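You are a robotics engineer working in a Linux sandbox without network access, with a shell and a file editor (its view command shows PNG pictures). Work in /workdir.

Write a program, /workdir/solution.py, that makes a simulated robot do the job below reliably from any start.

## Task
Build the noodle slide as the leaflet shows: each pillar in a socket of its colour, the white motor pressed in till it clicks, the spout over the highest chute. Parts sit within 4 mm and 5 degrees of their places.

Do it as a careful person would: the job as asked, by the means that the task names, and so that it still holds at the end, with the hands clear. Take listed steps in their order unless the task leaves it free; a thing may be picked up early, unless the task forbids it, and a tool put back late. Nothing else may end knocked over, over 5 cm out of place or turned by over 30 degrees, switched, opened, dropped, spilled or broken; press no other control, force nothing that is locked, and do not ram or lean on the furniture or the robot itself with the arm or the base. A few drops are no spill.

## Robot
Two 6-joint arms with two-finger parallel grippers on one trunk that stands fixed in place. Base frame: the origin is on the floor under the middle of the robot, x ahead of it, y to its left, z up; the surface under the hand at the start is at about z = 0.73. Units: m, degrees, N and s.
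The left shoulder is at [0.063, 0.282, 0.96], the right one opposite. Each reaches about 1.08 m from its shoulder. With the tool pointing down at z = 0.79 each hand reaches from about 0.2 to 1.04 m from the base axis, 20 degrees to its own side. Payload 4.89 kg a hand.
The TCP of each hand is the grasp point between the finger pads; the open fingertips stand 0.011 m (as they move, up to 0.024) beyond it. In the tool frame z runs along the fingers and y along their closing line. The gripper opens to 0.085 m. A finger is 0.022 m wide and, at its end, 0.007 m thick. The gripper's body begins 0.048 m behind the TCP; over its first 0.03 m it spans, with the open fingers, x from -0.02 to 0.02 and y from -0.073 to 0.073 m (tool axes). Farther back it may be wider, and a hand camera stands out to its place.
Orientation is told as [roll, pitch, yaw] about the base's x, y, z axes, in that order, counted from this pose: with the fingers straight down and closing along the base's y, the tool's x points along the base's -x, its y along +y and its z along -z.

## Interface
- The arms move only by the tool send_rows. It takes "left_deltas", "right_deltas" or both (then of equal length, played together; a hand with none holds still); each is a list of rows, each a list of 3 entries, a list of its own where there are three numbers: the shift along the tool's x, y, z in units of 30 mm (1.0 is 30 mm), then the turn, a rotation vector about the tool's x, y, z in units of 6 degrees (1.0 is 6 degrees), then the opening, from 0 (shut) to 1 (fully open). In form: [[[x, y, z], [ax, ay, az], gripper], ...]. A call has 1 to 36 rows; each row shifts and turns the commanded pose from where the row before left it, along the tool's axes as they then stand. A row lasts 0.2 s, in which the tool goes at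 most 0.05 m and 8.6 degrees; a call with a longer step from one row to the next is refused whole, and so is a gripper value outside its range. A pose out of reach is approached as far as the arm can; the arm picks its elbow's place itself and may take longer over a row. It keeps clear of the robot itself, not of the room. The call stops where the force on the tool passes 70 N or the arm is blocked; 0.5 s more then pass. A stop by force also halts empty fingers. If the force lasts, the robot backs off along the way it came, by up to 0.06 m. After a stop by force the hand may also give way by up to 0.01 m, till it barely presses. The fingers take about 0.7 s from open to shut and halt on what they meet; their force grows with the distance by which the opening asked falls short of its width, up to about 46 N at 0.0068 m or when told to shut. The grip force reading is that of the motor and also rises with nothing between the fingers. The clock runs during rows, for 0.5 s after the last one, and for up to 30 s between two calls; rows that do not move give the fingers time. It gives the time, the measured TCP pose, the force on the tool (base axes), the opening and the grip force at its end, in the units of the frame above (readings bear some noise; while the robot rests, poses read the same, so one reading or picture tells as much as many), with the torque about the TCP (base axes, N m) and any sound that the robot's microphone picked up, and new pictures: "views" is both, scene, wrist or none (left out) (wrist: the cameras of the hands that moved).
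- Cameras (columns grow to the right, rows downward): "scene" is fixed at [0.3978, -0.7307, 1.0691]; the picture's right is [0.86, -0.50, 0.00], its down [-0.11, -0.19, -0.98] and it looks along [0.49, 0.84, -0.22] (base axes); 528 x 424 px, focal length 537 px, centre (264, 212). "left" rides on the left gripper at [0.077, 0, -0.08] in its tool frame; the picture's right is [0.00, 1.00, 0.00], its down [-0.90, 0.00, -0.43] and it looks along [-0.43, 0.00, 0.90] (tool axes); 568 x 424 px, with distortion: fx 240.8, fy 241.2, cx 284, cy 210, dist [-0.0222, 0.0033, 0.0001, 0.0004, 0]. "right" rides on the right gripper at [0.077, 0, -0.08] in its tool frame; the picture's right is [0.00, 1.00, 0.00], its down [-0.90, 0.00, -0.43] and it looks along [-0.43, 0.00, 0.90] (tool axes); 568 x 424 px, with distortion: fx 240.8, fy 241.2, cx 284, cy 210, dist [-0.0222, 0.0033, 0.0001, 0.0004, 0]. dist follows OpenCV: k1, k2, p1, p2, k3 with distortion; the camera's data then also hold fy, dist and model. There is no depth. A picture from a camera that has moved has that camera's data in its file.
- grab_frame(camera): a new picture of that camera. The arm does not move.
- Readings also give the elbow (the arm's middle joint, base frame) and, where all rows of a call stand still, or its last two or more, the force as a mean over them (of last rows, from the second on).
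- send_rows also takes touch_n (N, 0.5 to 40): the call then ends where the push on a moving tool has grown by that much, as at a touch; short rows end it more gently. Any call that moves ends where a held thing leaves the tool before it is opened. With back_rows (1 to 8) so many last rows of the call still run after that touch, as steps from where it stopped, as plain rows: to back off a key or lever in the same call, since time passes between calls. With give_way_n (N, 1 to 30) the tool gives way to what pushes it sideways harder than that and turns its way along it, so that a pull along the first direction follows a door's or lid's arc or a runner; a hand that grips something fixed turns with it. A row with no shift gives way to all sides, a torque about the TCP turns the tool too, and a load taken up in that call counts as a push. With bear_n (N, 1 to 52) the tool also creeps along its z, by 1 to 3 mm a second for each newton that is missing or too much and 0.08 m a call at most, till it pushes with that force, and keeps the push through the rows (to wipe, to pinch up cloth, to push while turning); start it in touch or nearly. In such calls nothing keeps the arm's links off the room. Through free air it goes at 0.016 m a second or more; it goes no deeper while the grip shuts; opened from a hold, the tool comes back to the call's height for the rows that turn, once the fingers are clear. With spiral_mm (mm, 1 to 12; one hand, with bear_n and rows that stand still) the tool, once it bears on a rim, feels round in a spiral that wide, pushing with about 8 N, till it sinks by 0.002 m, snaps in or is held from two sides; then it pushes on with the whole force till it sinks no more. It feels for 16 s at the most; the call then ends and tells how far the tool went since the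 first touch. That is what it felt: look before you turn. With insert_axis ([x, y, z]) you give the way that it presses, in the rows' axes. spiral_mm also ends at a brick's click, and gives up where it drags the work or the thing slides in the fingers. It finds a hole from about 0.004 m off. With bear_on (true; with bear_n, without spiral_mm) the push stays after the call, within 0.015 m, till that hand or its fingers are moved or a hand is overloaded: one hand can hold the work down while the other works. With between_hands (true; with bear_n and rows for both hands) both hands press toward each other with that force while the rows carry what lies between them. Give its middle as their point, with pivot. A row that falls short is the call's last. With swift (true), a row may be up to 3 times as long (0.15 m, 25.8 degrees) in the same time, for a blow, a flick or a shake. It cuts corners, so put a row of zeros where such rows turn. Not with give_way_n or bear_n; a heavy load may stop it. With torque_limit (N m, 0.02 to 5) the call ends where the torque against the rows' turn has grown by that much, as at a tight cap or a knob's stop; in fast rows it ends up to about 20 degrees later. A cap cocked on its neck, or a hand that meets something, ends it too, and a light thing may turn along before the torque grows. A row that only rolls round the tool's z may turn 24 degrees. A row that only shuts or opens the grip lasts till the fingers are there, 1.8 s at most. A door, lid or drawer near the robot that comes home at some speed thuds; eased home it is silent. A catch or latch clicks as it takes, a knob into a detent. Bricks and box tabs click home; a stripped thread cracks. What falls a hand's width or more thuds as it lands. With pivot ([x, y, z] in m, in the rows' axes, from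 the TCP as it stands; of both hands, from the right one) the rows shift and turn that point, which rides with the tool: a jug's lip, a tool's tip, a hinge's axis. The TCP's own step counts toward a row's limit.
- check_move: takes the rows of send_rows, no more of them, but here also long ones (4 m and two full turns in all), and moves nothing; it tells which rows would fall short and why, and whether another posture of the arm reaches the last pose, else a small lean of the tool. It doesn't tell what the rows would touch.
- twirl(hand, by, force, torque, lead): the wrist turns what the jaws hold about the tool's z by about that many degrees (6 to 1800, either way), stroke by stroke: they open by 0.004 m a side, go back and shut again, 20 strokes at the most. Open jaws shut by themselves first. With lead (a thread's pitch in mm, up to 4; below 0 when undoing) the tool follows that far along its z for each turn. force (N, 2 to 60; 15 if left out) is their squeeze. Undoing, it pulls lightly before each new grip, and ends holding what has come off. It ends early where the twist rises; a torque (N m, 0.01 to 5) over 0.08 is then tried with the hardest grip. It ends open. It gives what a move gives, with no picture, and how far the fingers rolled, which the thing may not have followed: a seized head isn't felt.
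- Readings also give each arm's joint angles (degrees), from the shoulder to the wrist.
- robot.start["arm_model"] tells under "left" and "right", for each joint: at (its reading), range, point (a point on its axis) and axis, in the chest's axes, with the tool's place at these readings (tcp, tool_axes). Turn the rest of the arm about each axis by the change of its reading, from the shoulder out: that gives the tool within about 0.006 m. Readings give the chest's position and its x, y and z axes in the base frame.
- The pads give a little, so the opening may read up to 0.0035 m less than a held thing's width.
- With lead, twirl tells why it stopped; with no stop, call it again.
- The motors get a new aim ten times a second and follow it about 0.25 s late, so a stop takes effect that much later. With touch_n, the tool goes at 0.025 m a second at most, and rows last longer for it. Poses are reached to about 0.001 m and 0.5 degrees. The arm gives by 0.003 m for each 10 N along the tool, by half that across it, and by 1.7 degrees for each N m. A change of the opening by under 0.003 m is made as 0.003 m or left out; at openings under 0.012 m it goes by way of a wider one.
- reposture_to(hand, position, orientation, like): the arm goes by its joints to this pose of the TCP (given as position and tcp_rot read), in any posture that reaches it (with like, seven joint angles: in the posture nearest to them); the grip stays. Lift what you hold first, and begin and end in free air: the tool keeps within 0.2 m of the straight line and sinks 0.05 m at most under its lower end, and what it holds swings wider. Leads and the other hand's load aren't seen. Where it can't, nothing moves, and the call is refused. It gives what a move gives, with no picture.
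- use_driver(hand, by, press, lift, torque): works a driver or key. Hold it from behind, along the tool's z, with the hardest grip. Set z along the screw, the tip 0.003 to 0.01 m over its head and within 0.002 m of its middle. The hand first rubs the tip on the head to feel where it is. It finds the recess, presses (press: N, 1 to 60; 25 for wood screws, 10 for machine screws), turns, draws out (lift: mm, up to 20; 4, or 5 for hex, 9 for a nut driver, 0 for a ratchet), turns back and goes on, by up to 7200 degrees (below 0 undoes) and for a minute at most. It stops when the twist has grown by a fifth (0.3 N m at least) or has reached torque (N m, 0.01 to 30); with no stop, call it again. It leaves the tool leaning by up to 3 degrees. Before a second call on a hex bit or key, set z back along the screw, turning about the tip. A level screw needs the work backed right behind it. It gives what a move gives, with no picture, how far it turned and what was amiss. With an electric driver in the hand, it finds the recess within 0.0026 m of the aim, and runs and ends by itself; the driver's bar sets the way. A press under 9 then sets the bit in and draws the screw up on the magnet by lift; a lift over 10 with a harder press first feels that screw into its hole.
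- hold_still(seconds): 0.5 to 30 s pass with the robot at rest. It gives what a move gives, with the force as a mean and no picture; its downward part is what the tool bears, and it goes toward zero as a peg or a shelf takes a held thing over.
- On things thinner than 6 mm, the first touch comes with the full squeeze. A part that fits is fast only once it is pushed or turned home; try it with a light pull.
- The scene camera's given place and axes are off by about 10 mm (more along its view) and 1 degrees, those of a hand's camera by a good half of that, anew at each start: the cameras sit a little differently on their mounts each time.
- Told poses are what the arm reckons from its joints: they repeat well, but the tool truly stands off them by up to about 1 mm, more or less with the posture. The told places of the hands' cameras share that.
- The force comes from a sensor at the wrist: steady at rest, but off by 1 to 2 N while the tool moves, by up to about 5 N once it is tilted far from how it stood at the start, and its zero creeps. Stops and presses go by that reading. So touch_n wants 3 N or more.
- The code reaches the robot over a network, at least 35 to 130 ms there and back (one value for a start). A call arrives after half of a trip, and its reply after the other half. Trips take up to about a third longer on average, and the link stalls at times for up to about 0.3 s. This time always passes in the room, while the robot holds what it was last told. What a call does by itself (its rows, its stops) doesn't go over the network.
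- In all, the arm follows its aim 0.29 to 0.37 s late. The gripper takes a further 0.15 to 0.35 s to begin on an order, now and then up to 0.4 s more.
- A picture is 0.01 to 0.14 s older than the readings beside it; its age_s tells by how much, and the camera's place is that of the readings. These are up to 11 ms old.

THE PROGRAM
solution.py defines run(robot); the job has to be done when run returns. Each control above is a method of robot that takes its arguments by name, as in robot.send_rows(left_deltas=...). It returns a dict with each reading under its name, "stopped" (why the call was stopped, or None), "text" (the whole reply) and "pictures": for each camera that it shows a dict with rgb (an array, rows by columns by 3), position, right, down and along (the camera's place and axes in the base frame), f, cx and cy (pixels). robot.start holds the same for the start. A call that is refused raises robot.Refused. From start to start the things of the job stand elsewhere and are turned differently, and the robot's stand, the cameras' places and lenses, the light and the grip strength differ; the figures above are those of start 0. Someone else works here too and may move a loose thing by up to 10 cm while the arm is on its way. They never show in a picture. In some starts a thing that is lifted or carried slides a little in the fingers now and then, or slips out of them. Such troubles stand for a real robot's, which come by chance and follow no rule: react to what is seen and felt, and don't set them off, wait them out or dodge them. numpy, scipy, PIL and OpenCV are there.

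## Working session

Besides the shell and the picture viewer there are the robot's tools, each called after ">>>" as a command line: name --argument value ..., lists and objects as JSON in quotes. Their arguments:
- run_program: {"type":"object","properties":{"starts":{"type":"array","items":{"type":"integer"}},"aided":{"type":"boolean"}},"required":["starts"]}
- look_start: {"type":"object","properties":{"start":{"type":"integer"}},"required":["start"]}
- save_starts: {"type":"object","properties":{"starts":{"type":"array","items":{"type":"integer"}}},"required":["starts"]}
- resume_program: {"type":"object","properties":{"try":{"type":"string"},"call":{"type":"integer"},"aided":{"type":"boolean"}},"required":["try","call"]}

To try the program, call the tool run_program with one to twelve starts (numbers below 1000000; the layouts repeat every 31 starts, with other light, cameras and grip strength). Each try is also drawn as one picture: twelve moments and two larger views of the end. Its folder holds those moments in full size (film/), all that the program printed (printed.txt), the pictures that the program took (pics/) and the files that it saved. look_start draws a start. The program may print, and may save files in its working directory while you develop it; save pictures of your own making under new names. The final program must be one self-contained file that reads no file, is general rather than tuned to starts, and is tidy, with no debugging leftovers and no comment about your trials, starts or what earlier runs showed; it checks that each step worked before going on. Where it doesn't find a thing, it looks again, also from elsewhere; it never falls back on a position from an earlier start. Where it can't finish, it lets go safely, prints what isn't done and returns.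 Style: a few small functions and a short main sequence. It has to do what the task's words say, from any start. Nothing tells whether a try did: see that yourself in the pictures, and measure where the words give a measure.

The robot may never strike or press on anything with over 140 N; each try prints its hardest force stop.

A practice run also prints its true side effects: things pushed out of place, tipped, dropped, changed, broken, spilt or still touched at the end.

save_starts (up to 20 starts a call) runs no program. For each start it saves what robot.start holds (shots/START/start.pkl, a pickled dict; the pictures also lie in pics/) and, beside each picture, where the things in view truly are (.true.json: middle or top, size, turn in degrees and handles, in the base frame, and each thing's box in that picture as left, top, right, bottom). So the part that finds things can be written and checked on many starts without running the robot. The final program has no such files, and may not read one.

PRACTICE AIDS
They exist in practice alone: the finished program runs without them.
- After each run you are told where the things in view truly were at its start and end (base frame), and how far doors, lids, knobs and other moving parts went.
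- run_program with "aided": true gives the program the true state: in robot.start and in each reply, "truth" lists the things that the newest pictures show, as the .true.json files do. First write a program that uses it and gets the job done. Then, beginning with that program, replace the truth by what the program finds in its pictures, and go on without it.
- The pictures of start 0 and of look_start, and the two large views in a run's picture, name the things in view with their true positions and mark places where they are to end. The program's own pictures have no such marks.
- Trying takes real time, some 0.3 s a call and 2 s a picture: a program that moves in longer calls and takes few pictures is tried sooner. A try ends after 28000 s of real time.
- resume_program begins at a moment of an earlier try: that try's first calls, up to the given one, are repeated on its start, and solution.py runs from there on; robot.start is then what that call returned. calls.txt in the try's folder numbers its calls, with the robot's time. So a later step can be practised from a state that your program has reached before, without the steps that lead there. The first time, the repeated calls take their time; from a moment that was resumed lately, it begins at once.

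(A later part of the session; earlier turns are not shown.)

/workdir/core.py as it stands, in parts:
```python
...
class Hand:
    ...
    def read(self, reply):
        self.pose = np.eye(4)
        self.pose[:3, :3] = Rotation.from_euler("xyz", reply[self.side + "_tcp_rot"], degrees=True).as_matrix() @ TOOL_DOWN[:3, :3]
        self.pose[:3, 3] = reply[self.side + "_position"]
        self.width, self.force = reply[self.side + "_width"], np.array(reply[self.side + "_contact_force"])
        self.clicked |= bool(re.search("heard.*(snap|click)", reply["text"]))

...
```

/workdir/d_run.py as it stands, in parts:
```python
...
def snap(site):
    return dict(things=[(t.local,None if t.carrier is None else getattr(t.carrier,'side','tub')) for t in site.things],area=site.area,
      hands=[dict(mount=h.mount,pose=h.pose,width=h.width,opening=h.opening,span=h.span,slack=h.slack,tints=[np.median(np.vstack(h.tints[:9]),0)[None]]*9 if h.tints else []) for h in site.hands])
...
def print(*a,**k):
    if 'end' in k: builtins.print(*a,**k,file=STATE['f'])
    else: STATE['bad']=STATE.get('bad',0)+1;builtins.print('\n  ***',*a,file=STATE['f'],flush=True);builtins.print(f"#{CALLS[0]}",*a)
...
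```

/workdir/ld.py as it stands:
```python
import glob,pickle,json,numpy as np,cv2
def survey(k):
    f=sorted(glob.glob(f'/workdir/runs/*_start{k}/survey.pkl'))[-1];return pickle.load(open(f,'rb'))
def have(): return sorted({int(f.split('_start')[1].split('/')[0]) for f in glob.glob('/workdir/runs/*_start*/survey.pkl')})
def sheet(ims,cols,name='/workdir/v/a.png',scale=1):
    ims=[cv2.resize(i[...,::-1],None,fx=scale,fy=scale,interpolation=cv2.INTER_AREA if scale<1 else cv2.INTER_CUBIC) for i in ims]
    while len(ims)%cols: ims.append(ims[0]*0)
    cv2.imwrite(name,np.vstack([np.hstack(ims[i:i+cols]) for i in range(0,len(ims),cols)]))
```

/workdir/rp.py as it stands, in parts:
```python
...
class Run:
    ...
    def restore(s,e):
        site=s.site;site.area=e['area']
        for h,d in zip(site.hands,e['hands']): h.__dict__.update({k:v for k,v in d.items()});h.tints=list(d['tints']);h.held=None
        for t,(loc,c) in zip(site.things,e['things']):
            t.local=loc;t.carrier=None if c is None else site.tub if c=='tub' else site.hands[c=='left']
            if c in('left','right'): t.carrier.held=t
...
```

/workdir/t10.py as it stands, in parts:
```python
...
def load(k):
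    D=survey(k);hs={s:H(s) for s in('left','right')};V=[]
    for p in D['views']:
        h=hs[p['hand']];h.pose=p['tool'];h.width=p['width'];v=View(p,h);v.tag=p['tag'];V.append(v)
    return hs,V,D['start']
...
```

```bash
cd /workdir; sed -i 's/,area=site.area,/,area=site.area and tuple(site.area),/' d_run.py; sed -i "s/site.area=e\['area'\]/site.area=Solid(*e['area']) if isinstance(e['area'],tuple) else None/" rp.py; for k in 2 30; do echo "== $k"; cut -c1-330 runs/016_start$k/log.txt | head -24; done
```

```text
== 2
tub74 lea56 bla41 blu54 blu48 whi50 whi47 yel48 yel46 dis68 red45 red38 chu53 chu53 chu49 chu47 ris44 ris37 mot52 bas53 spo33 pil71 chu42 
#41 107s basket l0/0 [540.1 528.9 749.7]  ght#45:48/1.2/0d f6:1.2 ght#49:48/0.9/0d 
  !#52 stopped in row 5 (left hand): the held thing left the tool; the commanded pose is now the measured one F [-1.  -0.5  3.8] w 55.6 
  !#53 stopped in row 8 (left hand): the held thing left the tool; the commanded pose is now the measured one F [ 0.3 -0.4 -0.5] w 52.8 f30:0.4 SLID#54:39/25.3/-0.4d 
  TRUTH#54 basket [537. 525. 750.] tilt0 off [-1.3  0.4  6.1] w52.8 
    put SLID#56:18/13.7/-3.0d tub:73/0.9 SLID#59:28/25.2/-13.3d tub:75/0.3 
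  *** basket: it has shifted; trying again

    put SLID#61:21/22.0/-9.0d tub:77/0.3 SLID#64:32/25.6/-8.2d tub:72/0.2 SLID#67:33/26.4/-2.5d tub:71/0.5 SLID#69:34/15.5/-8.8d tub:70/0.4 
  *** basket: the left hand did not arrive: out of reach; trying again

    put SLID#72:24/34.0/-4.9d tub:72/0.2 SLID#75:30/23.1/-6.8d tub:70/0.4 
  *** basket: it has shifted; trying again

    put SLID#77:26/30.3/-6.4d tub:68/0.4 SLID#80:29/24.8/-5.1d tub:66/0.4 SLID#83:34/27.3/-3.9d tub:63/0.7 SLID#86:34/21.4/-11.8d tub:66/0.7 
  *** basket: it has shifted; trying again

    put SLID#89:19/25.7/-5.3d SLID#92:21/22.2/-1.3d hold#95:23/0.1/-0.7d hold#98:25/0.0/-0.2d f5:2.5 tub:69/0.6 ted#104:9/0.8/0d miss0.8/0.2 tub:70/0.7 ted#107:14/3.1/1d miss3.1/1.2 tub:73/0.3 ted#109:12/3.2/1d miss3.2/1.3 
  *** basket: it does not sit right; trying again

  *** enough
== 30
tub76 lea55 bla37 blu50 blu40 whi50 whi42 yel51 yel44 dis45 red50 red38 chu57 chu59 chu57 chu56 ris51 ris42 mot57 bas53 spo41 pil67 chu38 
#42 103s basket l30/30 [657.  293.  750.3]  ght#46:53/0.6/0d f6:0.4 ght#49:51/0.7/0d f30:0.1 hold#54:57/0.7/0.2d w57.1 
    put hold#56:55/0.3/-0.1d tub:68/0.2 f5:5.4 tub:74/0.4 ted#62:48/0.6/0d miss0.6/0.3 
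#62 162s motor l22/22 [739.6 444.5 755.4]  ght#65:56/0.6/0d f6:0.9 ght#68:48/0.2/0d f30:0.4 hold#73:42/0.9/-0.1d w45.6 
    put hold#75:54/0.0/0.0d tub:67/0.6 f14:6.7 tub:70/0.3 ted#85:65/1.8/0d miss1.8/0.0 f10:102.6 bear30 [  0.6   0.3 -52.4] F [-3.3 -1.8 27.2] bear42 [ 0.   0.  -0.1] F [-5.7 -3.6 42.2] bear52 [0. 0. 0.] F [-7.1 -4.6 51.9] bear52 [0. 0. 0.] F [-7.3 -4.6 51.7] 
  *** motor: the right hand did not arrive: out of reach; trying again

#99 240s motor l22/22 [946.9  93.6 768.6]  ght#102:65/0.1/0d f6:1.0 ght#106:60/0.3/0d f30:0.3 hold#110:55/1.5/-0.5d w45.6 
    put hold#112:55/0.1/0.0d tub:66/0.3 f14:6.3 tub:71/0.5 ted#121:65/1.6/0d miss1.6/0.1 f10:103.1 bear30 [  0.1  -0.1 -49.8] F [-3.1 -2.2 26.8] bear42 [ 0.   0.  -0.1] F [-5.9 -4.  41.3] bear52 [0. 0. 0.] F [-8.2 -4.6 51.5] bear52 [0. 0. 0.] F [-8.1 -4.8 51.6] 
  *** motor: the right hand did not arrive: out of reach; trying again

#134 316s motor l22/22 [946.6  93.8 768.6]  ght#137:64/1.5/0d f6:0.4 ght#140:58/0.2/0d f30:0.5 hold#145:54/1.3/-0.4d w45.6 
    put hold#147:56/0.1/0.0d tub:67/1.3 f14:6.5 tub:71/0.5 ted#156:66/2.2/0d miss2.2/0.0 f10:100.8 bear30 [ -0.2  -0.4 -50.5] F [-4.2 -2.8 27.1] bear42 [ 0.   0.  -0.1] F [-7.3 -4.1 42.2] bear52 [0. 0. 0.] F [-9.  -5.3 50.5] bear52 [0. 0. 0.] F [-10.7  -4.3  52.8] 
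  *** motor: the right hand did not arrive: out of reach; trying again

#169 391s motor l30/30 [944.9  93.7 769. ]  ght#172:66/0.3/0d f6:0.6 ght#175:59/0.6/0d f30:0.6 hold#180:58/0.9/-0.4d w45.9 
    put hold#182:58/0.0/0.1d tub:68/0.6 f14:6.4 tub:69/0.2 ted#192:65/2.0/0d miss2.0/0.1 f10:102.2 bear30 [  0.3  -0.2 -51.5] F [-4.7 -2.9 28. ] bear42 [ 0.   0.  -0.1] F [-7.4 -4.1 40.9] bear52 [0. 0. 0.] F [-10.2  -5.7  53.3] bear52 [0. 0. 0.] F [-9.9 -5.7 53.3] 
  *** motor: the right hand did not arrive: out of reach; trying again

#205 467s motor l30/30 [945.   94.3 768.9]  ght#208:66/0.3/0d f6:1.4 ght#212:57/0.2/0d f30:0.9 hold#217:57/1.5/-0.3d w45.2 
    put hold#219:56/0.2/-0.0d tub:69/0.3 f14:6.4 tub:70/0.2 ted#227:67/2.2/0d miss2.2/0.1 f10:101.4 bear30 [ -0.3  -0.2 -51.2] F [-4.7 -2.5 27.4] bear42 [ 0.   0.  -0.1] F [-6.6 -3.6 41.2] bear52 [0. 0. 0.] F [-8.5 -4.6 50.3] bear52 [0. 0. 0.] F [-8.7 -4.8 52.5] 
  *** motor: the right hand did not arrive: out of reach; trying again

#240 543s motor l22/22 [945.   94.4 769. ]  
```

```bash
cd /workdir && for k in 6 15 16 18 19; do echo "== $k"; grep -n -E "SLID|\*\*\*|TRUTH|!#|heard: [^s]" runs/016_start$k/log.txt | cut -c1-260 | head -14; done; echo; grep -E "^#" runs/016_start12/log.txt | tail -22 | cut -c1-75
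```

```text
== 6
6:#94 211s red pillar l0/0 [ 474.2 -353.   755.9]  ght#97:52/0.9/0d f6:0.3 ght#100:52/0.4/1d f30:1.3 SLID#104:48/11.3/-0.5d w22.1 
32:#372 756s riser l15/15 [ 689.6 -262.4  798.3]  ght#376:53/1.6/0d f6:0.7 ght#379:49/0.4/0d f30:0.2 SLID#383:43/4.3/2.0d 
33:  TRUTH#383 riser [ 690. -262.  846.] tilt0 off [ 3.  -1.9 -1.8] w27.6 
35:  TRUTH#385 riser [766. 150. 982.] tilt1 off [ 1.9 -1.4 -1.9] tub:58/0.9 ris:59/0.7 f14:4.0 tub:56/0.1 ris:55/0.4 ted#391:58/1.4/0d miss1.4/0.2 
43:    put SLID#471:46/5.2/0.6d tub:59/1.0 hold#474:45/0.4/0.0d tub:58/0.1 f14:0.6 tub:58/0.2 ted#480:47/2.4/1d miss2.4/0.5 
44:#480 1030s dish r26/15 [ 800.8 -498.2  746.2]  ght#483:42/1.6/2d f6:1.4 ght#487:35/0.7/2d f30:0.6 SLID#492:32/8.4/-11.0d w55.2 
45:    put SLID#494:42/5.4/-14.2d tub:57/0.1 bla:53/0.9 
46:  *** dish: it has shifted; trying again
48:    put SLID#496:65/2.6/-12.9d tub:57/0.6 bla:49/1.4 
49:  *** dish: it has shifted; trying again
== 15
20:  !#242 stopped in row 10 (right hand): it sank and bears again, or is held from two sides; the commanded pose is now the measured one F [-0.4 -0.8  1.1] w 24.0 bear12 [  1.4   0.1 -19.5] F [-0.4 -0.8  1.1] tub:71/0.4 ted#245:41/1.6/0d miss1.6/0.2 
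31:#357 757s riser l22/22 [ 698.  -174.9  798. ]  ght#360:61/1.1/0d f6:0.6 ght#364:57/0.5/0d f30:0.2 SLID#369:53/6.4/2.6d 
32:  TRUTH#369 riser [ 698. -176.  843.] tilt0 off [ 2.6 -2.  -1.4] w27.5 
34:  TRUTH#371 riser [752. 229. 881.] tilt2 off [ 2.7 -1.6 -1.3] tub:63/0.6 mot:66/0.1 f14:6.9 tub:53/0.2 mot:68/0.4 ted#379:51/0.7/1d miss0.7/0.7 
== 16
6:  !#74 stopped in row 5 (left hand): the held thing left the tool; the commanded pose is now the measured one F [0.6 0.3 0.1] w 7.2 
7:  *** motor: the left hand did not arrive: stopped in row 5 (left hand): the held thing left the tool; the commanded pose is now the measured one; trying again
9:  *** motor: it has left the fingers; trying again
24:    put SLID#258:44/8.2/-3.9d tub:71/1.2 hold#261:46/0.0/0.0d tub:72/0.3 f14:6.2 tub:73/0.4 ted#271:54/1.4/0d miss1.4/0.3 
35:#384 794s chute l0/0 [745.2 373.8 768.9]  ght#387:56/0.8/0d f6:0.7 ght#391:53/0.3/0d f30:0.5 SLID#396:44/6.2/-1.7d w41.6 
== 18
35:    put SLID#392:37/0.8/2.3d bla:28/0.7 hold#395:34/0.2/0.6d bla:33/0.3 f14:8.0 bla:54/1.4 ted#400:49/3.3/2d miss3.3/2.5 
40:#445 960s dish r34/7 [ 473.1 -164.6  747.7]  ght#448:52/1.2/2d f6:1.7 ght#452:40/0.5/0d f30:1.7 SLID#457:28/8.8/-13.5d w56.0 
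41:    put SLID#459:61/3.3/-20.3d tub:55/0.2 bla:58/1.2 
42:  *** dish: it has shifted; trying again
45:  !#465 stopped in row 10 (right hand): it sank and bears again, or is held from two sides; the commanded pose is now the measured one F [0.4 0.6 1.9] w 56.0 bear12 [ -1.7  -3.4 -11.8] F [0.4 0.6 1.9] tub:55/0.8 ted#468:69/0.4/0d miss0.4/0.0 
== 19
38:  *** spout: it does not go in; trying again

#392 833s riser l30/30 [ 847.9 -175.7  798.2]  ght#394:55/0.8/0d f6:1.4 ght
#413 876s black pillar r15/15 [ 924.3 -175.7  854.3] STATION ght#416:52/0.4
#435 918s spout r40/40 [1047.7 -152.   741. ] STATION ght#438:52/0.9/0d f6:
#455 989s spout l40/50 [ 718.8 -251.6  769.4] STATION ght#458:56/1.2/0d f6:
#475 1052s spout l40/50 [ 718.4 -251.2  769.3] STATION ght#477:58/0.3/0d f6
#490 1098s spout l40/50 [ 718.7 -250.6  769. ] STATION ght#492:57/0.7/0d f6
#506 1146s spout l40/50 [ 718.3 -249.9  769. ] STATION ght#508:57/0.3/0d f6
#522 1195s spout l40/50 [ 718.7 -250.5  768.8] STATION ght#524:57/0.3/0d f6
#539 1244s spout l40/50 [ 717.4 -250.7  768.9] STATION ght#541:56/0.1/0d f6
#558 1294s spout l40/50 [ 718.5 -250.4  769. ] STATION ght#560:57/0.3/0d f6
#576 1344s spout l40/50 [ 718.9 -251.1  769.1] STATION ght#578:59/0.1/0d f6
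#593 1393s spout l40/50 [ 717.9 -250.9  769.1] STATION ght#595:57/0.1/0d f6
#610 1439s spout l40/50 [ 718.  -250.6  769.2] STATION ght#612:57/0.3/0d f6
#627 1484s spout l40/50 [ 717.6 -250.5  768.9] STATION ght#629:58/0.1/0d f6
#643 1527s spout l40/50 [ 717.8 -250.9  768.7] STATION ght#645:57/0.2/0d f6
#662 1575s spout l40/50 [ 718.5 -251.3  768.9] STATION ght#664:58/0.2/0d f6
#681 1623s spout l40/50 [ 718.5 -250.4  768.8] STATION ght#683:58/0.2/0d f6
#697 1668s spout l40/50 [ 718.8 -250.3  768.9] STATION ght#699:59/0.3/0d f6
#715 1716s spout l40/50 [ 718.  -250.5  768.8] STATION ght#717:57/0.3/0d f6
#733 1765s spout l40/50 [ 718.3 -250.4  768.9] STATION ght#735:60/0.3/0d f6
#751 1813s spout l40/50 [ 718.2 -250.9  769.1] STATION ght#753:57/0.5/0d f6
#770 1864s spout l40/50 [ 718.3 -250.   769. ] STATION ght#772:59/0.3/0d f6
```

```bash
cd /workdir && grep -A3 -E "^#(435|455|475) " runs/016_start12/log.txt | cut -c1-300 | head -8; echo; sed -n 35,44p runs/016_start19/log.txt | cut -c1-420; echo; sed -n 4,14p runs/016_start16/log.txt | cut -c1-300; echo; sed -n 42,52p runs/016_start6/log.txt | cut -c1-300; for k in 6 15 16 18 19; do tail -3 runs/016_start$k/log.txt | head -2 | cut -c1-250; done; sed -n 48,56p runs/016_start2/calls.txt | cut -c1-200
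```

```text
#435 918s spout r40/40 [1047.7 -152.   741. ] STATION ght#438:52/0.9/0d f6:0.8 ght#442:54/0.4/0d f30:0.6 hold#447:52/0.4/0.2d w27.5 
    put hold#450:45/0.4/0.3d f5:4.6 ted#455:42/0.6/0d miss0.6/0.4 
#455 989s spout l40/50 [ 718.8 -251.6  769.4] STATION ght#458:56/1.2/0d f6:1.2 ght#462:51/0.2/0d f30:0.7 hold#467:46/0.6/-0.2d w27.5 
    put hold#469:46/0.1/-0.1d f5:5.1 ted#475:58/0.1/0d miss0.1/0.5 
#475 1052s spout l40/50 [ 718.4 -251.2  769.3] STATION ght#477:58/0.3/0d f6:0.5 ght#479:53/0.1/0d f30:1.2 hold#483:46/0.8/-0.3d w27.5 
    put hold#485:45/0.1/0.0d f5:5.1 ted#490:58/0.6/0d miss0.6/0.3 
#490 1098s spout l40/50 [ 718.7 -250.6  769. ] STATION ght#492:57/0.7/0d f6:0.5 ght#495:54/0.2/0d f30:0.9 hold#498:44/0.7/-0.2d w27.5 
    put hold#500:44/0.2/-0.0d f5:5.0 ted#506:57/1.2/0d miss1.2/0.4 

    put hold#405:49/0.4/0.1d f5:4.3 ted#411:54/1.5/1d miss1.5/1.0 
#411 935s spout l41/50 [685.2 343.4 761. ] STATION ght#415:59/0.4/1d f6:1.1 ght#418:56/0.0/0d f30:1.4 hold#423:48/0.3/-0.2d w27.5 
    put hold#425:20/0.1/-0.7d bla:52/3.6 hold#428:24/0.4/-0.8d bla:49/0.7 f14:25.8 bear12 [-0.8 -1.6 -0.2] F [0.3 3.3 9.6] hold#437:26/0.2/-0.0d bla:51/1.1 f14:25.8 bear12 [-0.9 -5.7  0.1] F [0.7 3.3 8.5] hold#447:40/0.4/0.1d bla:63/3.0 
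  *** spout: it does not go in; trying again

    put hold#449:36/0.2/-0.4d ris:67/0.7 f14:5.5 ris:62/1.1 ted#458:31/0.6/0d miss0.6/0.4 
#458 1103s spout l0/0 [ 790.4  203.6 1000. ]  ght#460:48/1.0/0d f6:0.6 ght#462:46/0.2/0d f30:1.2 hold#467:36/1.4/0.0d w27.9 
    put hold#469:33/0.1/0.1d tub:55/0.5 ris:64/0.8 f14:4.2 tub:55/0.5 ris:59/1.2 ted#476:46/0.6/0d miss0.6/0.4 
#476 1142s black pillar r1/0 [ 821.9 -213.9  854.6]  ght#480:56/0.2/0d f6:0.8 ght#484:55/0.5/0d f30:0.5 hold#488:45/0.8/0.3d w23.9 
    put hold#490:43/0.5/0.3d tub:58/0.5 f14:3.2 tub:60/0.3 ted#497:47/2.8/1d miss2.8/1.2 

#61 145s motor l0/0 [651.  523.8 755.8]  ght#64:59/0.6/0d f6:0.6 ght#68:59/0.3/0d f30:1.0 hold#73:58/1.1/-0.1d w45.6 
    put 
  !#74 stopped in row 5 (left hand): the held thing left the tool; the commanded pose is now the measured one F [0.6 0.3 0.1] w 7.2 
  *** motor: the left hand did not arrive: stopped in row 5 (left hand): the held thing left the tool; the commanded pose is now the measured one; trying again

  *** motor: it has left the fingers; trying again

#100 228s motor l60/30 [617.2 663.8 753.3]  ght#104:59/1.7/0d f6:1.0 ght#107:59/0.7/0d f30:0.4 hold#112:58/1.2/-0.2d w45.2 
    put hold#114:46/0.2/-0.0d tub:67/0.5 f14:6.6 tub:63/0.4 ted#123:54/2.6/0d miss2.6/0.2 f10:3.5 bear30 [ 0.5 -0.1 -0.3] F [-5.2  0.7 30.1] <#128 heard: snap > bear42 [-0.4  0.2 -1. ] F [-8.4  1.2 42.5] 
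#133 298s red pillar r0/0 [ 634.3 -248.9  755.3]  ght#137:62/0.4/0d f6:1.0 ght#141:62/0.1/0d f30:0.9 hold#146:55/0.7/-0.4d w24.0 
    put hold#148:52/0.1/-0.1d tub:72/0.3 f14:5.9 tub:77/0.1 ted#158:55/1.3/0d miss1.3/0.3 

#460 990s black pillar r0/0 [ 766.  -254.3  854.1]  ght#463:60/1.1/0d f6:0.7 ght#466:59/0.3/0d f30:0.3 hold#469:52/0.9/-0.3d w23.6 
    put SLID#471:46/5.2/0.6d tub:59/1.0 hold#474:45/0.4/0.0d tub:58/0.1 f14:0.6 tub:58/0.2 ted#480:47/2.4/1d miss2.4/0.5 
#480 1030s dish r26/15 [ 800.8 -498.2  746.2]  ght#483:42/1.6/2d f6:1.4 ght#487:35/0.7/2d f30:0.6 SLID#492:32/8.4/-11.0d w55.2 
    put SLID#494:42/5.4/-14.2d tub:57/0.1 bla:53/0.9 
  *** dish: it has shifted; trying again

    put SLID#496:65/2.6/-12.9d tub:57/0.6 bla:49/1.4 
  *** dish: it has shifted; trying again

    put hold#498:66/0.3/-0.8d tub:40/0.2 f14:3.5 tub:39/0.2 ted#505:70/1.2/0d miss1.2/0.0 
  *** dish: it has shifted; trying again

    put hold#467:37/0.4/0.1d tub:54/1.7 f14:4.1 tub:57/0.4 ted#476:45/2.8/1d miss2.8/0.9 
#476 1031s dish l0/0 [488.3 -93.7 748.6]  ght#480:73/1.2/0d f6:1.2 ght#484:72/0.3/0d f30:0.5 hold#489:69/0.4/-0.0d w55.2 
    put hold#492:57/0.0/-0.0d tub:54/1.3 f14:3.4 tub:51/0.8 ted#499:54/1.8/1d miss1.8/0.5 
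#499 1024s dish r30/30 [ 862.  -424.8  748.3]  ght#502:74/0.5/0d f6:0.8 ght#506:70/0.5/0d f30:0.8 hold#511:62/0.7/-0.0d w55.2 

    put hold#461:61/0.3/-0.8d tub:54/0.7 f14:19.5 
    put hold#490:43/0.5/0.3d tub:58/0.5 f14:3.2 tub:60/0.3 ted#497:47/2.8/1d miss2.8/1.2 
#497 1189s dish r0/0 [ 593.3 -425.1  750.1]  ght#500:73/0.9/0d f6:0.7 ght#504:73/0.9/0d f30:0.4 hold#508:68/0.8/-0.2d w54.8 
48 141.2 s send_rows
49 141.4 s grab_frame
50 142.8 s send_rows
51 144.2 s send_rows
52 146.7 s send_rows
53 148.7 s send_rows
54 148.8 s grab_frame
55 155.3 s send_rows
56 155.5 s grab_frame
```

```bash
cd /workdir && ls runs/016_start2/pics | grep png | sed -n 20,34p | tr '\n' ' '; cat ld.py | head -30; sed -n 84,100p runs/016_start30/calls.txt | cut -c1-220
```

```text
051_right.png 054_right.png 059_left.png 064_left.png 070_left.png 073_left.png 076_left.png 079_left.png 082_left.png 085_left.png 088_left.png 091_left.png 095_left.png 097_left.png 100_left.png import glob,pickle,json,numpy as np,cv2
def survey(k):
    f=sorted(glob.glob(f'/workdir/runs/*_start{k}/survey.pkl'))[-1];return pickle.load(open(f,'rb'))
def have(): return sorted({int(f.split('_start')[1].split('/')[0]) for f in glob.glob('/workdir/runs/*_start*/survey.pkl')})
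def sheet(ims,cols,name='/workdir/v/a.png',scale=1):
    ims=[cv2.resize(i[...,::-1],None,fx=scale,fy=scale,interpolation=cv2.INTER_AREA if scale<1 else cv2.INTER_CUBIC) for i in ims]
    while len(ims)%cols: ims.append(ims[0]*0)
    cv2.imwrite(name,np.vstack([np.hstack(ims[i:i+cols]) for i in range(0,len(ims),cols)]))
84 204.5 s send_rows
85 204.6 s grab_frame
86 210.2 s send_rows
87 212.9 s send_rows
88 220.0 s send_rows
89 221.3 s send_rows
90 222.6 s send_rows
91 225.6 s send_rows
92 228.7 s send_rows
93 231.8 s send_rows
94 234.9 s send_rows
95 236.0 s send_rows
96 237.1 s send_rows
97 238.1 s send_rows
98 239.2 s send_rows
99 240.1 s send_rows
100 247.8 s send_rows
```

```bash
cd /workdir && python - <<'EOF'
from ld import *
def pic(run,k):
    F=sorted(glob.glob(f'runs/{run}/pics/*.png'),key=lambda f:int(f.split('/')[-1].split('_')[0]));return F
F=pic('016_start2',0);i=[n for n,f in enumerate(F) if '059_left' in f][0]
ims=[cv2.imread(f)[...,::-1] for f in F[i:i+3]]
F=pic('016_start30',0);print([f.split('/')[-1] for f in F[22:36]])
ims+=[cv2.imread(f'runs/016_start30/film/{f}')[...,::-1] for f in []]
sheet(ims,3)
EOF
ls runs/016_start30/film; cat runs/016_start30/printed.txt | head -5
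```

```text
['064_left.png', '070_left.png', '073_left.png', '080_left.png', '084_left.png', '087_left.png', '093_left.png', '095_left.png', '107_left.png', '128_left.png', '132_left.png', '136_left.png', '139_left.png', '149_left.png']
00_0s.png
01_34s.png
02_59s.png
03_87s.png
04_135s.png
05_160s.png
06_202s.png
07_238s.png
08_298s.png
09_372s.png
10_447s.png
11_550s.png
#99 motor: the right hand did not arrive: out of reach; trying again
#134 motor: the right hand did not arrive: out of reach; trying again
#169 motor: the right hand did not arrive: out of reach; trying again
#205 motor: the right hand did not arrive: out of reach; trying again
#240 motor: the right hand did not arrive: out of reach; trying again
```

View /workdir/v/a.png

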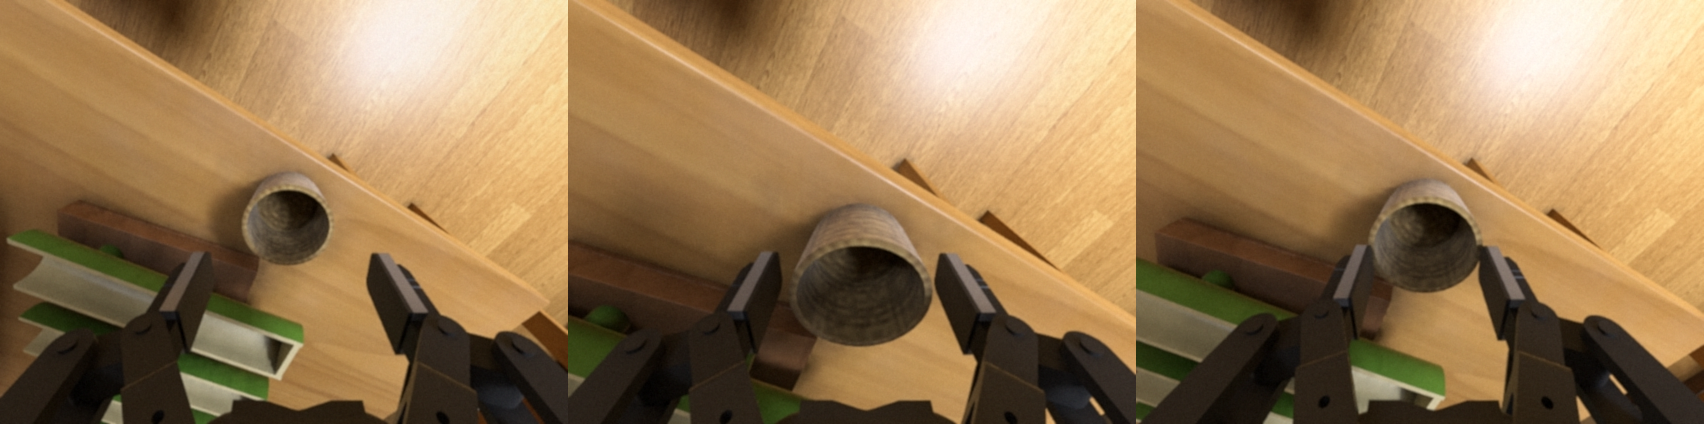

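```bash
cd /workdir && for k in 6 15 16 18 19 12; do sed -n 2p runs/016_start$k/log.txt | cut -c1-200; done; echo; grep -h -o -E " (red|yellow|white|blue|black) pillar [lr][0-9]+/[0-9]+ .* w[0-9.]+| (chute|riser|motor) [lr][0-9]+/[0-9]+ .* w[0-9.]+" runs/016_start*/log.txt | awk '{print $1, $NF}' | sed 's/ w/ /' | awk '{a[$1]=a[$1]" "$2} END{for(k in a) print k, a[k]}'; echo; grep -h -o -E "hold#[0-9]+:[0-9]+" runs/016_start{6,15,16,18,19,12}/log.txt | cut -d: -f2 | sort -n | uniq -c | head -16 | tr '\n' ' '
```

```text
#42 95s basket r0/0 [517.8 268.6 750.2]  ght#45:51/0.5/0d f6:0.4 ght#49:52/0.1/0d f30:0.3 hold#54:46/0.8/0.2d w57.1 
#41 99s basket l0/0 [520.  322.  750.7]  ght#45:52/0.1/0d f6:0.9 ght#49:48/0.2/0d f30:0.6 hold#54:49/0.7/0.1d w56.8 
#41 88s basket l0/0 [638.6 301.1 750.7]  ght#45:47/1.0/0d f6:0.8 ght#49:43/0.4/0d f30:0.5 hold#53:42/0.3/0.1d w56.4 
#41 96s basket l0/0 [515.8 392.6 750.1]  ght#45:48/0.5/0d f6:0.6 ght#49:46/0.4/0d f30:0.8 hold#54:43/0.7/0.1d w57.1 
#42 98s basket l7/7 [519.7 362.9 750.1]  ght#46:51/0.4/0d f6:0.3 ght#49:47/0.5/0d f30:0.4 hold#52:47/0.3/-0.0d w56.1 
#41 98s basket l0/0 [618.8 196.4 749.8]  ght#45:53/1.3/0d f6:1.2 ght#49:51/0.7/0d f30:0.2 hold#52:56/0.5/0.1d w57.1 

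chute  41.7 41.7 41.7 41.7 41.6 41.6 41.6 41.6 41.6 41.6 42.4 41.6 41.7 41.7 41.7 41.7 41.6 41.6 41.6 41.6 41.5 41.5 41.5 41.5
red  24.0 22.4 23.7 24.0 24.0 23.2 24.1 24.1 23.9 23.9 22.1 24.0
white  23.6 24.0 24.0 24.0 23.6 24.0 24.1 23.5 23.9 23.5 23.6 23.6
yellow  23.6 23.6 23.7 24.0 24.0 24.0 24.1 23.5 23.9 23.9 24.0 23.6
motor  45.2 45.6 45.6 45.2 45.1 46.0 45.6 45.6 45.6 45.9 45.2 45.6
riser  27.5 27.5 28.0 28.0 28.0 28.0 27.7 27.5 27.9 28.1
black  23.6 23.7 24.0 24.1 23.9 23.6
blue  24.0 23.6 24.0 24.0 23.7 24.0 23.6 23.5 23.5 23.9 23.9 24.0 23.6

      1 20       1 24       1 26       1 28       3 33       4 34       3 36       2 37       8 38       3 39       9 40       8 41      12 42      10 43      24 44      29 45 
```

View /workdir/runs/016_start30/film/06_202s.png

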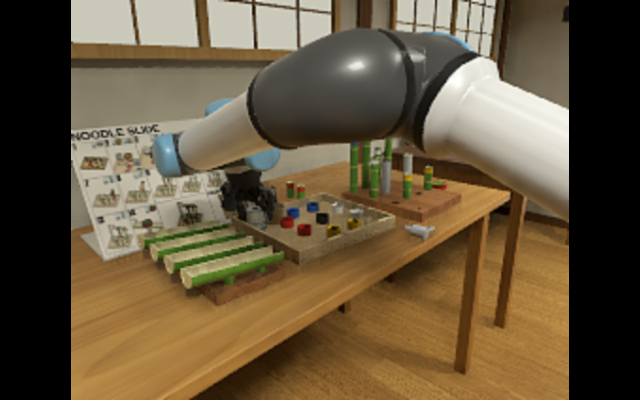

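```bash
cd /workdir && cat > px.py <<'EOF'
"""px.py cols run:call,call ...: sheet of a run's pictures by call number (no log.pkl needed)"""
from ld import *
import sys
ims=[]
for a in sys.argv[2:]:
    run,ns=a.split(':');F=sorted(glob.glob(f'runs/{run}/pics/*.png'),key=lambda f:int(f.split('/')[-1].split('_')[0]))
    C=[int(l.split()[0]) for l in open(f'runs/{run}/calls.txt') if 'grab_frame' in l]
    for n in ns.split(','):
        im=cv2.imread(F[C.index(int(n))-len(C)])[...,::-1];ims.append(np.clip(im*(110/np.median(im)),0,255).astype(np.uint8))
sheet(ims,int(sys.argv[1]),scale=.7)
EOF
python px.py 4 016_start6:483,487,492,496 016_start18:448,452,457,459 016_start19:423,425,437,447
```

```text
(no output)
```

View /workdir/v/a.png

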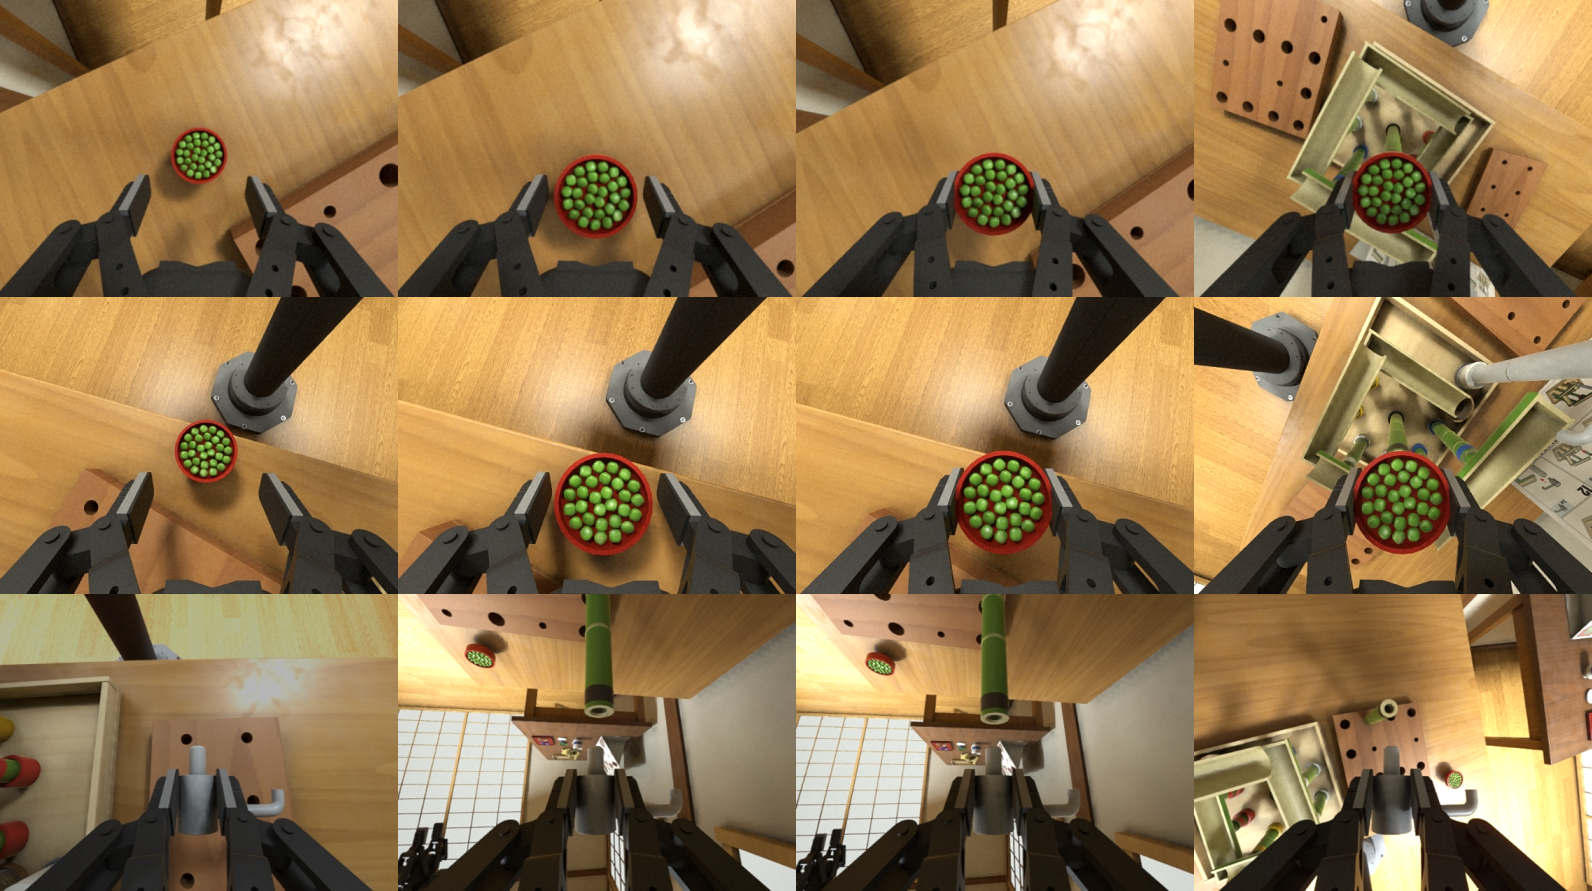

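```bash
cd /workdir && cat > solution.py <<'EOF'
import numpy as np
def run(robot):
    def go(rows,**k):
        r=robot.send_rows(left_deltas=rows,**k)
        b=[t for t in r.get('truth') or [] if 'basket' in t['name']]
        print(r['stopped'] and r['stopped'][:60],r['left_position'],r['left_contact_force'],r['left_width'],r['left_grip_force'],b and (b[0]['centre'],b[0]['tilt']))
    s=robot.start;print(s['left_position'],s['left_width'])
    z=[0,0,0]
    for w in (62,58,54,54): go([[z,z,w/85]]*4,views='wrist')
    for k in range(3): go([[[0,0,-.17],z,54/85]]*2,views='wrist')
EOF
python - <<'EOF'
import pickle
print(open('/workdir/runs/016_start2/calls.txt').read().splitlines()[48:54])
EOF
```

```text
['49 141.4 s grab_frame', '50 142.8 s send_rows', '51 144.2 s send_rows', '52 146.7 s send_rows', '53 148.7 s send_rows', '54 148.8 s grab_frame']
```

>>> resume_program --try "016_start2" --call 51 --aided true

```text
start 2: the program ran to its end; ended at 156 s after 7 calls; force stops 0; side effects: slide sieve is still touched; picture: runs/017_start2/film.png
truly, at the start (base frame, m): noodle slide tub middle [0.768, 0.156, 0.748], turned -89.0 degrees; blue-banded pillar middle [0.9, -0.054, 0.83], turned -91.0 degrees; blue-banded pillar middle [0.896, -0.234, 0.83], turned -91.0 degrees; bamboo chute middle [0.63, 0.482, 0.768], turned -81.0 degrees; white-banded pillar middle [0.824, -0.052, 0.807], turned -91.0 degrees; white-banded pillar middle [0.897, -0.174, 0.807], turned -91.0 degrees; bamboo chute middle [0.699, 0.494, 0.768], turned -81.0 degrees; yellow-banded pillar middle [0.747, -0.11, 0.783], turned -91.0 degrees; yellow-banded pillar middle [0.744, -0.23, 0.783], turned -91.0 degrees; bamboo chute middle [0.768, 0.505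, 0.768], turned -81.0 degrees; red-banded pillar middle [0.534, -0.054, 0.755], turned 41.0 degrees; red-banded pillar middle [0.857, -0.365, 0.755], turned -130.0 degrees; bamboo chute middle [0.837, 0.516, 0.768], turned -81.0 degrees; riser pipe middle [0.823, -0.112, 0.798], turned -91.0 degrees; riser pipe middle [0.82, -0.232, 0.798], turned -91.0 degrees; noodle basket middle [0.541, 0.528, 0.75], turned -17.0 degrees
truly, at the end (base frame, m): noodle slide tub middle [0.768, 0.156, 0.748], turned -89.0 degrees; blue-banded pillar middle [0.9, -0.054, 0.83], turned -91.0 degrees; bamboo chute middle [0.63, 0.482, 0.768], turned -81.0 degrees; white-banded pillar middle [0.824, -0.052, 0.807], turned -91.0 degrees; bamboo chute middle [0.699, 0.494, 0.768], turned -81.0 degrees; yellow-banded pillar middle [0.747, -0.11, 0.783], turned -91.0 degrees; yellow-banded pillar middle [0.744, -0.23, 0.783], turned -91.0 degrees; bamboo chute middle [0.768, 0.505, 0.768], turned -81.0 degrees; red-banded pillar middle [0.534, -0.054, 0.755], turned 41.0 degrees; red-banded pillar middle [0.857, -0.365, 0.755], turned -130.0 degrees; bamboo chute middle [0.837, 0.516, 0.768], turned -81.0 degrees; riser pipe middle [0.823, -0.112, 0.798], turned -91.0 degrees; riser pipe middle [0.82, -0.232, 0.798], turned -91.0 degrees; noodle basket middle [0.54, 0.528, 0.771], turned -15.0 degrees; water spout middle [0.649, -0.315, 0.74], turned 13.0 degrees; black-banded pillar middle [0.899, -0.114, 0.854], turned -91.0 degrees
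[0.5412, 0.5295, 0.7617] 0.0764
None [0.5412, 0.5295, 0.7617] [0.1, 0.0, 0.3] 0.0624 0.1 ([0.541, 0.528, 0.75], 0)
None [0.5412, 0.5295, 0.7617] [0.0, -0.2, 0.4] 0.0584 0.1 ([0.541, 0.528, 0.75], 0)
stopped in row 4 (left hand): the held thing left the tool;  [0.5412, 0.5294, 0.762] [-0.2, -0.1, 0.2] 0.06 2.0 ([0.541, 0.528, 0.75], 0)
stopped in row 4 (left hand): the held thing left the tool;  [0.5412, 0.5294, 0.7622] [0.3, 0.0, 0.2] 0.0628 2.2 ([0.541, 0.528, 0.75], 0)
stopped in row 2 (left hand): the held thing left the tool;  [0.5413, 0.5292, 0.7726] [0.4, -0.2, -0.3] 0.0556 3.1 ([0.54, 0.528, 0.75], 0)
None [0.5414, 0.5291, 0.7826] [0.5, 0.0, -0.6] 0.0556 42.3 ([0.54, 0.528, 0.76], 0)
None [0.5411, 0.5291, 0.793] [0.4, -0.2, -0.5] 0.0556 42.0 ([0.54, 0.528, 0.771], 0)
```

```bash
cd /workdir && cat > solution.py <<'EOF'
import numpy as np
def run(robot):
    def go(rows,**k):
        r=robot.send_rows(left_deltas=rows,**k)
        print(r['stopped'] and r['stopped'][:18],r['left_position'][2],r['left_contact_force'][2],r['left_width'],r['left_grip_force'])
    z=[0,0,0]
    for dz,w in ((-10,54),(10,54),(0,50),(0,0),(-5,54)):
        print('dz',dz,'w',w)
        go([[[0,0,dz/30],z,76/85],[z,z,76/85],[z,z,76/85]])
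        for k in range(2): go([[z,z,w/85]]*5)
        go([[z,z,76/85]]*5)
EOF
```

```text
(no output)
```

>>> resume_program --try "016_start2" --call 51

```text
start 2: the program ran to its end; ended at 183 s after 20 calls; force stops 0; side effects: none; picture: runs/018_start2/film.png
truly, at the start (base frame, m): noodle slide tub middle [0.768, 0.156, 0.748], turned -89.0 degrees; blue-banded pillar middle [0.9, -0.054, 0.83], turned -91.0 degrees; blue-banded pillar middle [0.896, -0.234, 0.83], turned -91.0 degrees; bamboo chute middle [0.63, 0.482, 0.768], turned -81.0 degrees; white-banded pillar middle [0.824, -0.052, 0.807], turned -91.0 degrees; white-banded pillar middle [0.897, -0.174, 0.807], turned -91.0 degrees; bamboo chute middle [0.699, 0.494, 0.768], turned -81.0 degrees; yellow-banded pillar middle [0.747, -0.11, 0.783], turned -91.0 degrees; yellow-banded pillar middle [0.744, -0.23, 0.783], turned -91.0 degrees; bamboo chute middle [0.768, 0.505, 0.768], turned -81.0 degrees; red-banded pillar middle [0.534, -0.054, 0.755], turned 41.0 degrees; red-banded pillar middle [0.857, -0.365, 0.755], turned -130.0 degrees; bamboo chute middle [0.837, 0.516, 0.768], turned -81.0 degrees; riser pipe middle [0.823, -0.112, 0.798], turned -91.0 degrees; riser pipe middle [0.82, -0.232, 0.798], turned -91.0 degrees; noodle basket middle [0.541, 0.528, 0.75], turned -17.0 degrees
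truly, at the end (base frame, m): noodle slide tub middle [0.768, 0.156, 0.748], turned -89.0 degrees; blue-banded pillar middle [0.9, -0.054, 0.83], turned -91.0 degrees; bamboo chute middle [0.63, 0.482, 0.768], turned -81.0 degrees; white-banded pillar middle [0.824, -0.052, 0.807], turned -91.0 degrees; bamboo chute middle [0.699, 0.494, 0.768], turned -81.0 degrees; yellow-banded pillar middle [0.747, -0.11, 0.783], turned -91.0 degrees; yellow-banded pillar middle [0.744, -0.23, 0.783], turned -91.0 degrees; bamboo chute middle [0.768, 0.505, 0.768], turned -81.0 degrees; red-banded pillar middle [0.534, -0.054, 0.755], turned 41.0 degrees; red-banded pillar middle [0.857, -0.365, 0.755], turned -130.0 degrees; bamboo chute middle [0.837, 0.516, 0.768], turned -81.0 degrees; riser pipe middle [0.823, -0.112, 0.798], turned -91.0 degrees; riser pipe middle [0.82, -0.232, 0.798], turned -91.0 degrees; noodle basket middle [0.541, 0.528, 0.75], turned -16.0 degrees; water spout middle [0.649, -0.315, 0.74], turned 13.0 degrees; black-banded pillar middle [0.899, -0.114, 0.854], turned -91.0 degrees
dz -10 w 54
None 0.7719 -0.4 0.0764 0.1
None 0.772 -0.4 0.056 16.0
None 0.772 -0.3 0.056 16.5
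None 0.7716 0.0 0.076 0.1
dz 10 w 54
None 0.7616 0.6 0.076 0.0
stopped in row 5 ( 0.762 0.5 0.0628 1.8
stopped in row 5 ( 0.762 0.6 0.0612 1.7
None 0.7621 0.3 0.076 0.1
dz 0 w 50
None 0.7621 0.5 0.076 0.1
None 0.7623 0.3 0.0556 25.3
None 0.7623 0.5 0.0556 25.5
None 0.7623 0.4 0.0764 0.0
dz 0 w 0
None 0.7623 0.5 0.0764 0.0
None 0.7625 0.4 0.0556 43.8
None 0.7625 0.4 0.0556 43.3
None 0.7625 0.3 0.076 0.0
dz -5 w 54
None 0.7668 -0.2 0.076 0.1
None 0.767 -0.3 0.0556 42.3
None 0.767 -0.1 0.0556 42.8
None 0.767 -0.1 0.0764 0.0
```

```bash
cd /workdir && python - <<'EOF'
import pickle,glob,numpy as np
for d in sorted(glob.glob('runs/01[456]_start*/')):
    try: L=dict(pickle.load(open(d+'lay.pkl','rb')))
    except Exception as e: continue
    p=L['dish'];print(d[5:-1],(p[:3,3]*1e3).round(1),round(np.degrees(np.arccos(p[2,2])),1),[w for w in open(d+'log.txt').readline().split() if w[:3]=='dis'])
EOF
```

```text
014_start0 [711.9   0.9 744.3] 40.9 ['dis48']
014_start11 [ 906.1 -339.4  744.5] 0.4 ['dis42']
014_start14 [ 712.2 -423.6  744.9] 0.2 ['dis53']
014_start15 [488.3 -93.7 745.1] 0.2 ['dis50']
014_start2 [ 753.3 -342.3  744.3] 0.2 ['dis51']
014_start6 [ 803.9 -490.8  743.2] 0.2 ['dis41']
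015_start0 [712.4   1.3 743.5] 40.9 ['dis52']
015_start11 [ 908.4 -340.5  743.5] 0.2 ['dis51']
015_start12 [ 685.  -362.6  744.1] 40.6 ['dis51']
015_start14 [ 712.3 -422.8  745.5] 0.2 ['dis59']
015_start15 [488.3 -94.  745.6] 0.3 ['dis64']
015_start2 [ 753.2 -342.3  744.4] 0.2 ['dis67']
015_start29 [ 703.1 -494.6  744.3] 0.2 ['dis61']
015_start6 [ 803.5 -491.   744.6] 0.4 ['dis51']
016_start12 [ 685.2 -362.6  743.9] 40.7 ['dis52']
016_start15 [488.3 -93.7 745.2] 0.2 ['dis66']
016_start16 [ 862.  -425.   745.6] 0.1 ['dis53']
016_start18 [ 471.  -165.2  745.1] 40.9 ['dis39']
016_start19 [ 593.3 -425.1  746.7] 0.2 ['dis61']
016_start2 [ 753.1 -342.5  744.4] 0.2 ['dis68']
016_start30 [ 769.5 -512.7  745.6] 0.0 ['dis45']
016_start6 [ 799.8 -500.3  743.7] 41.0 ['dis36']
```

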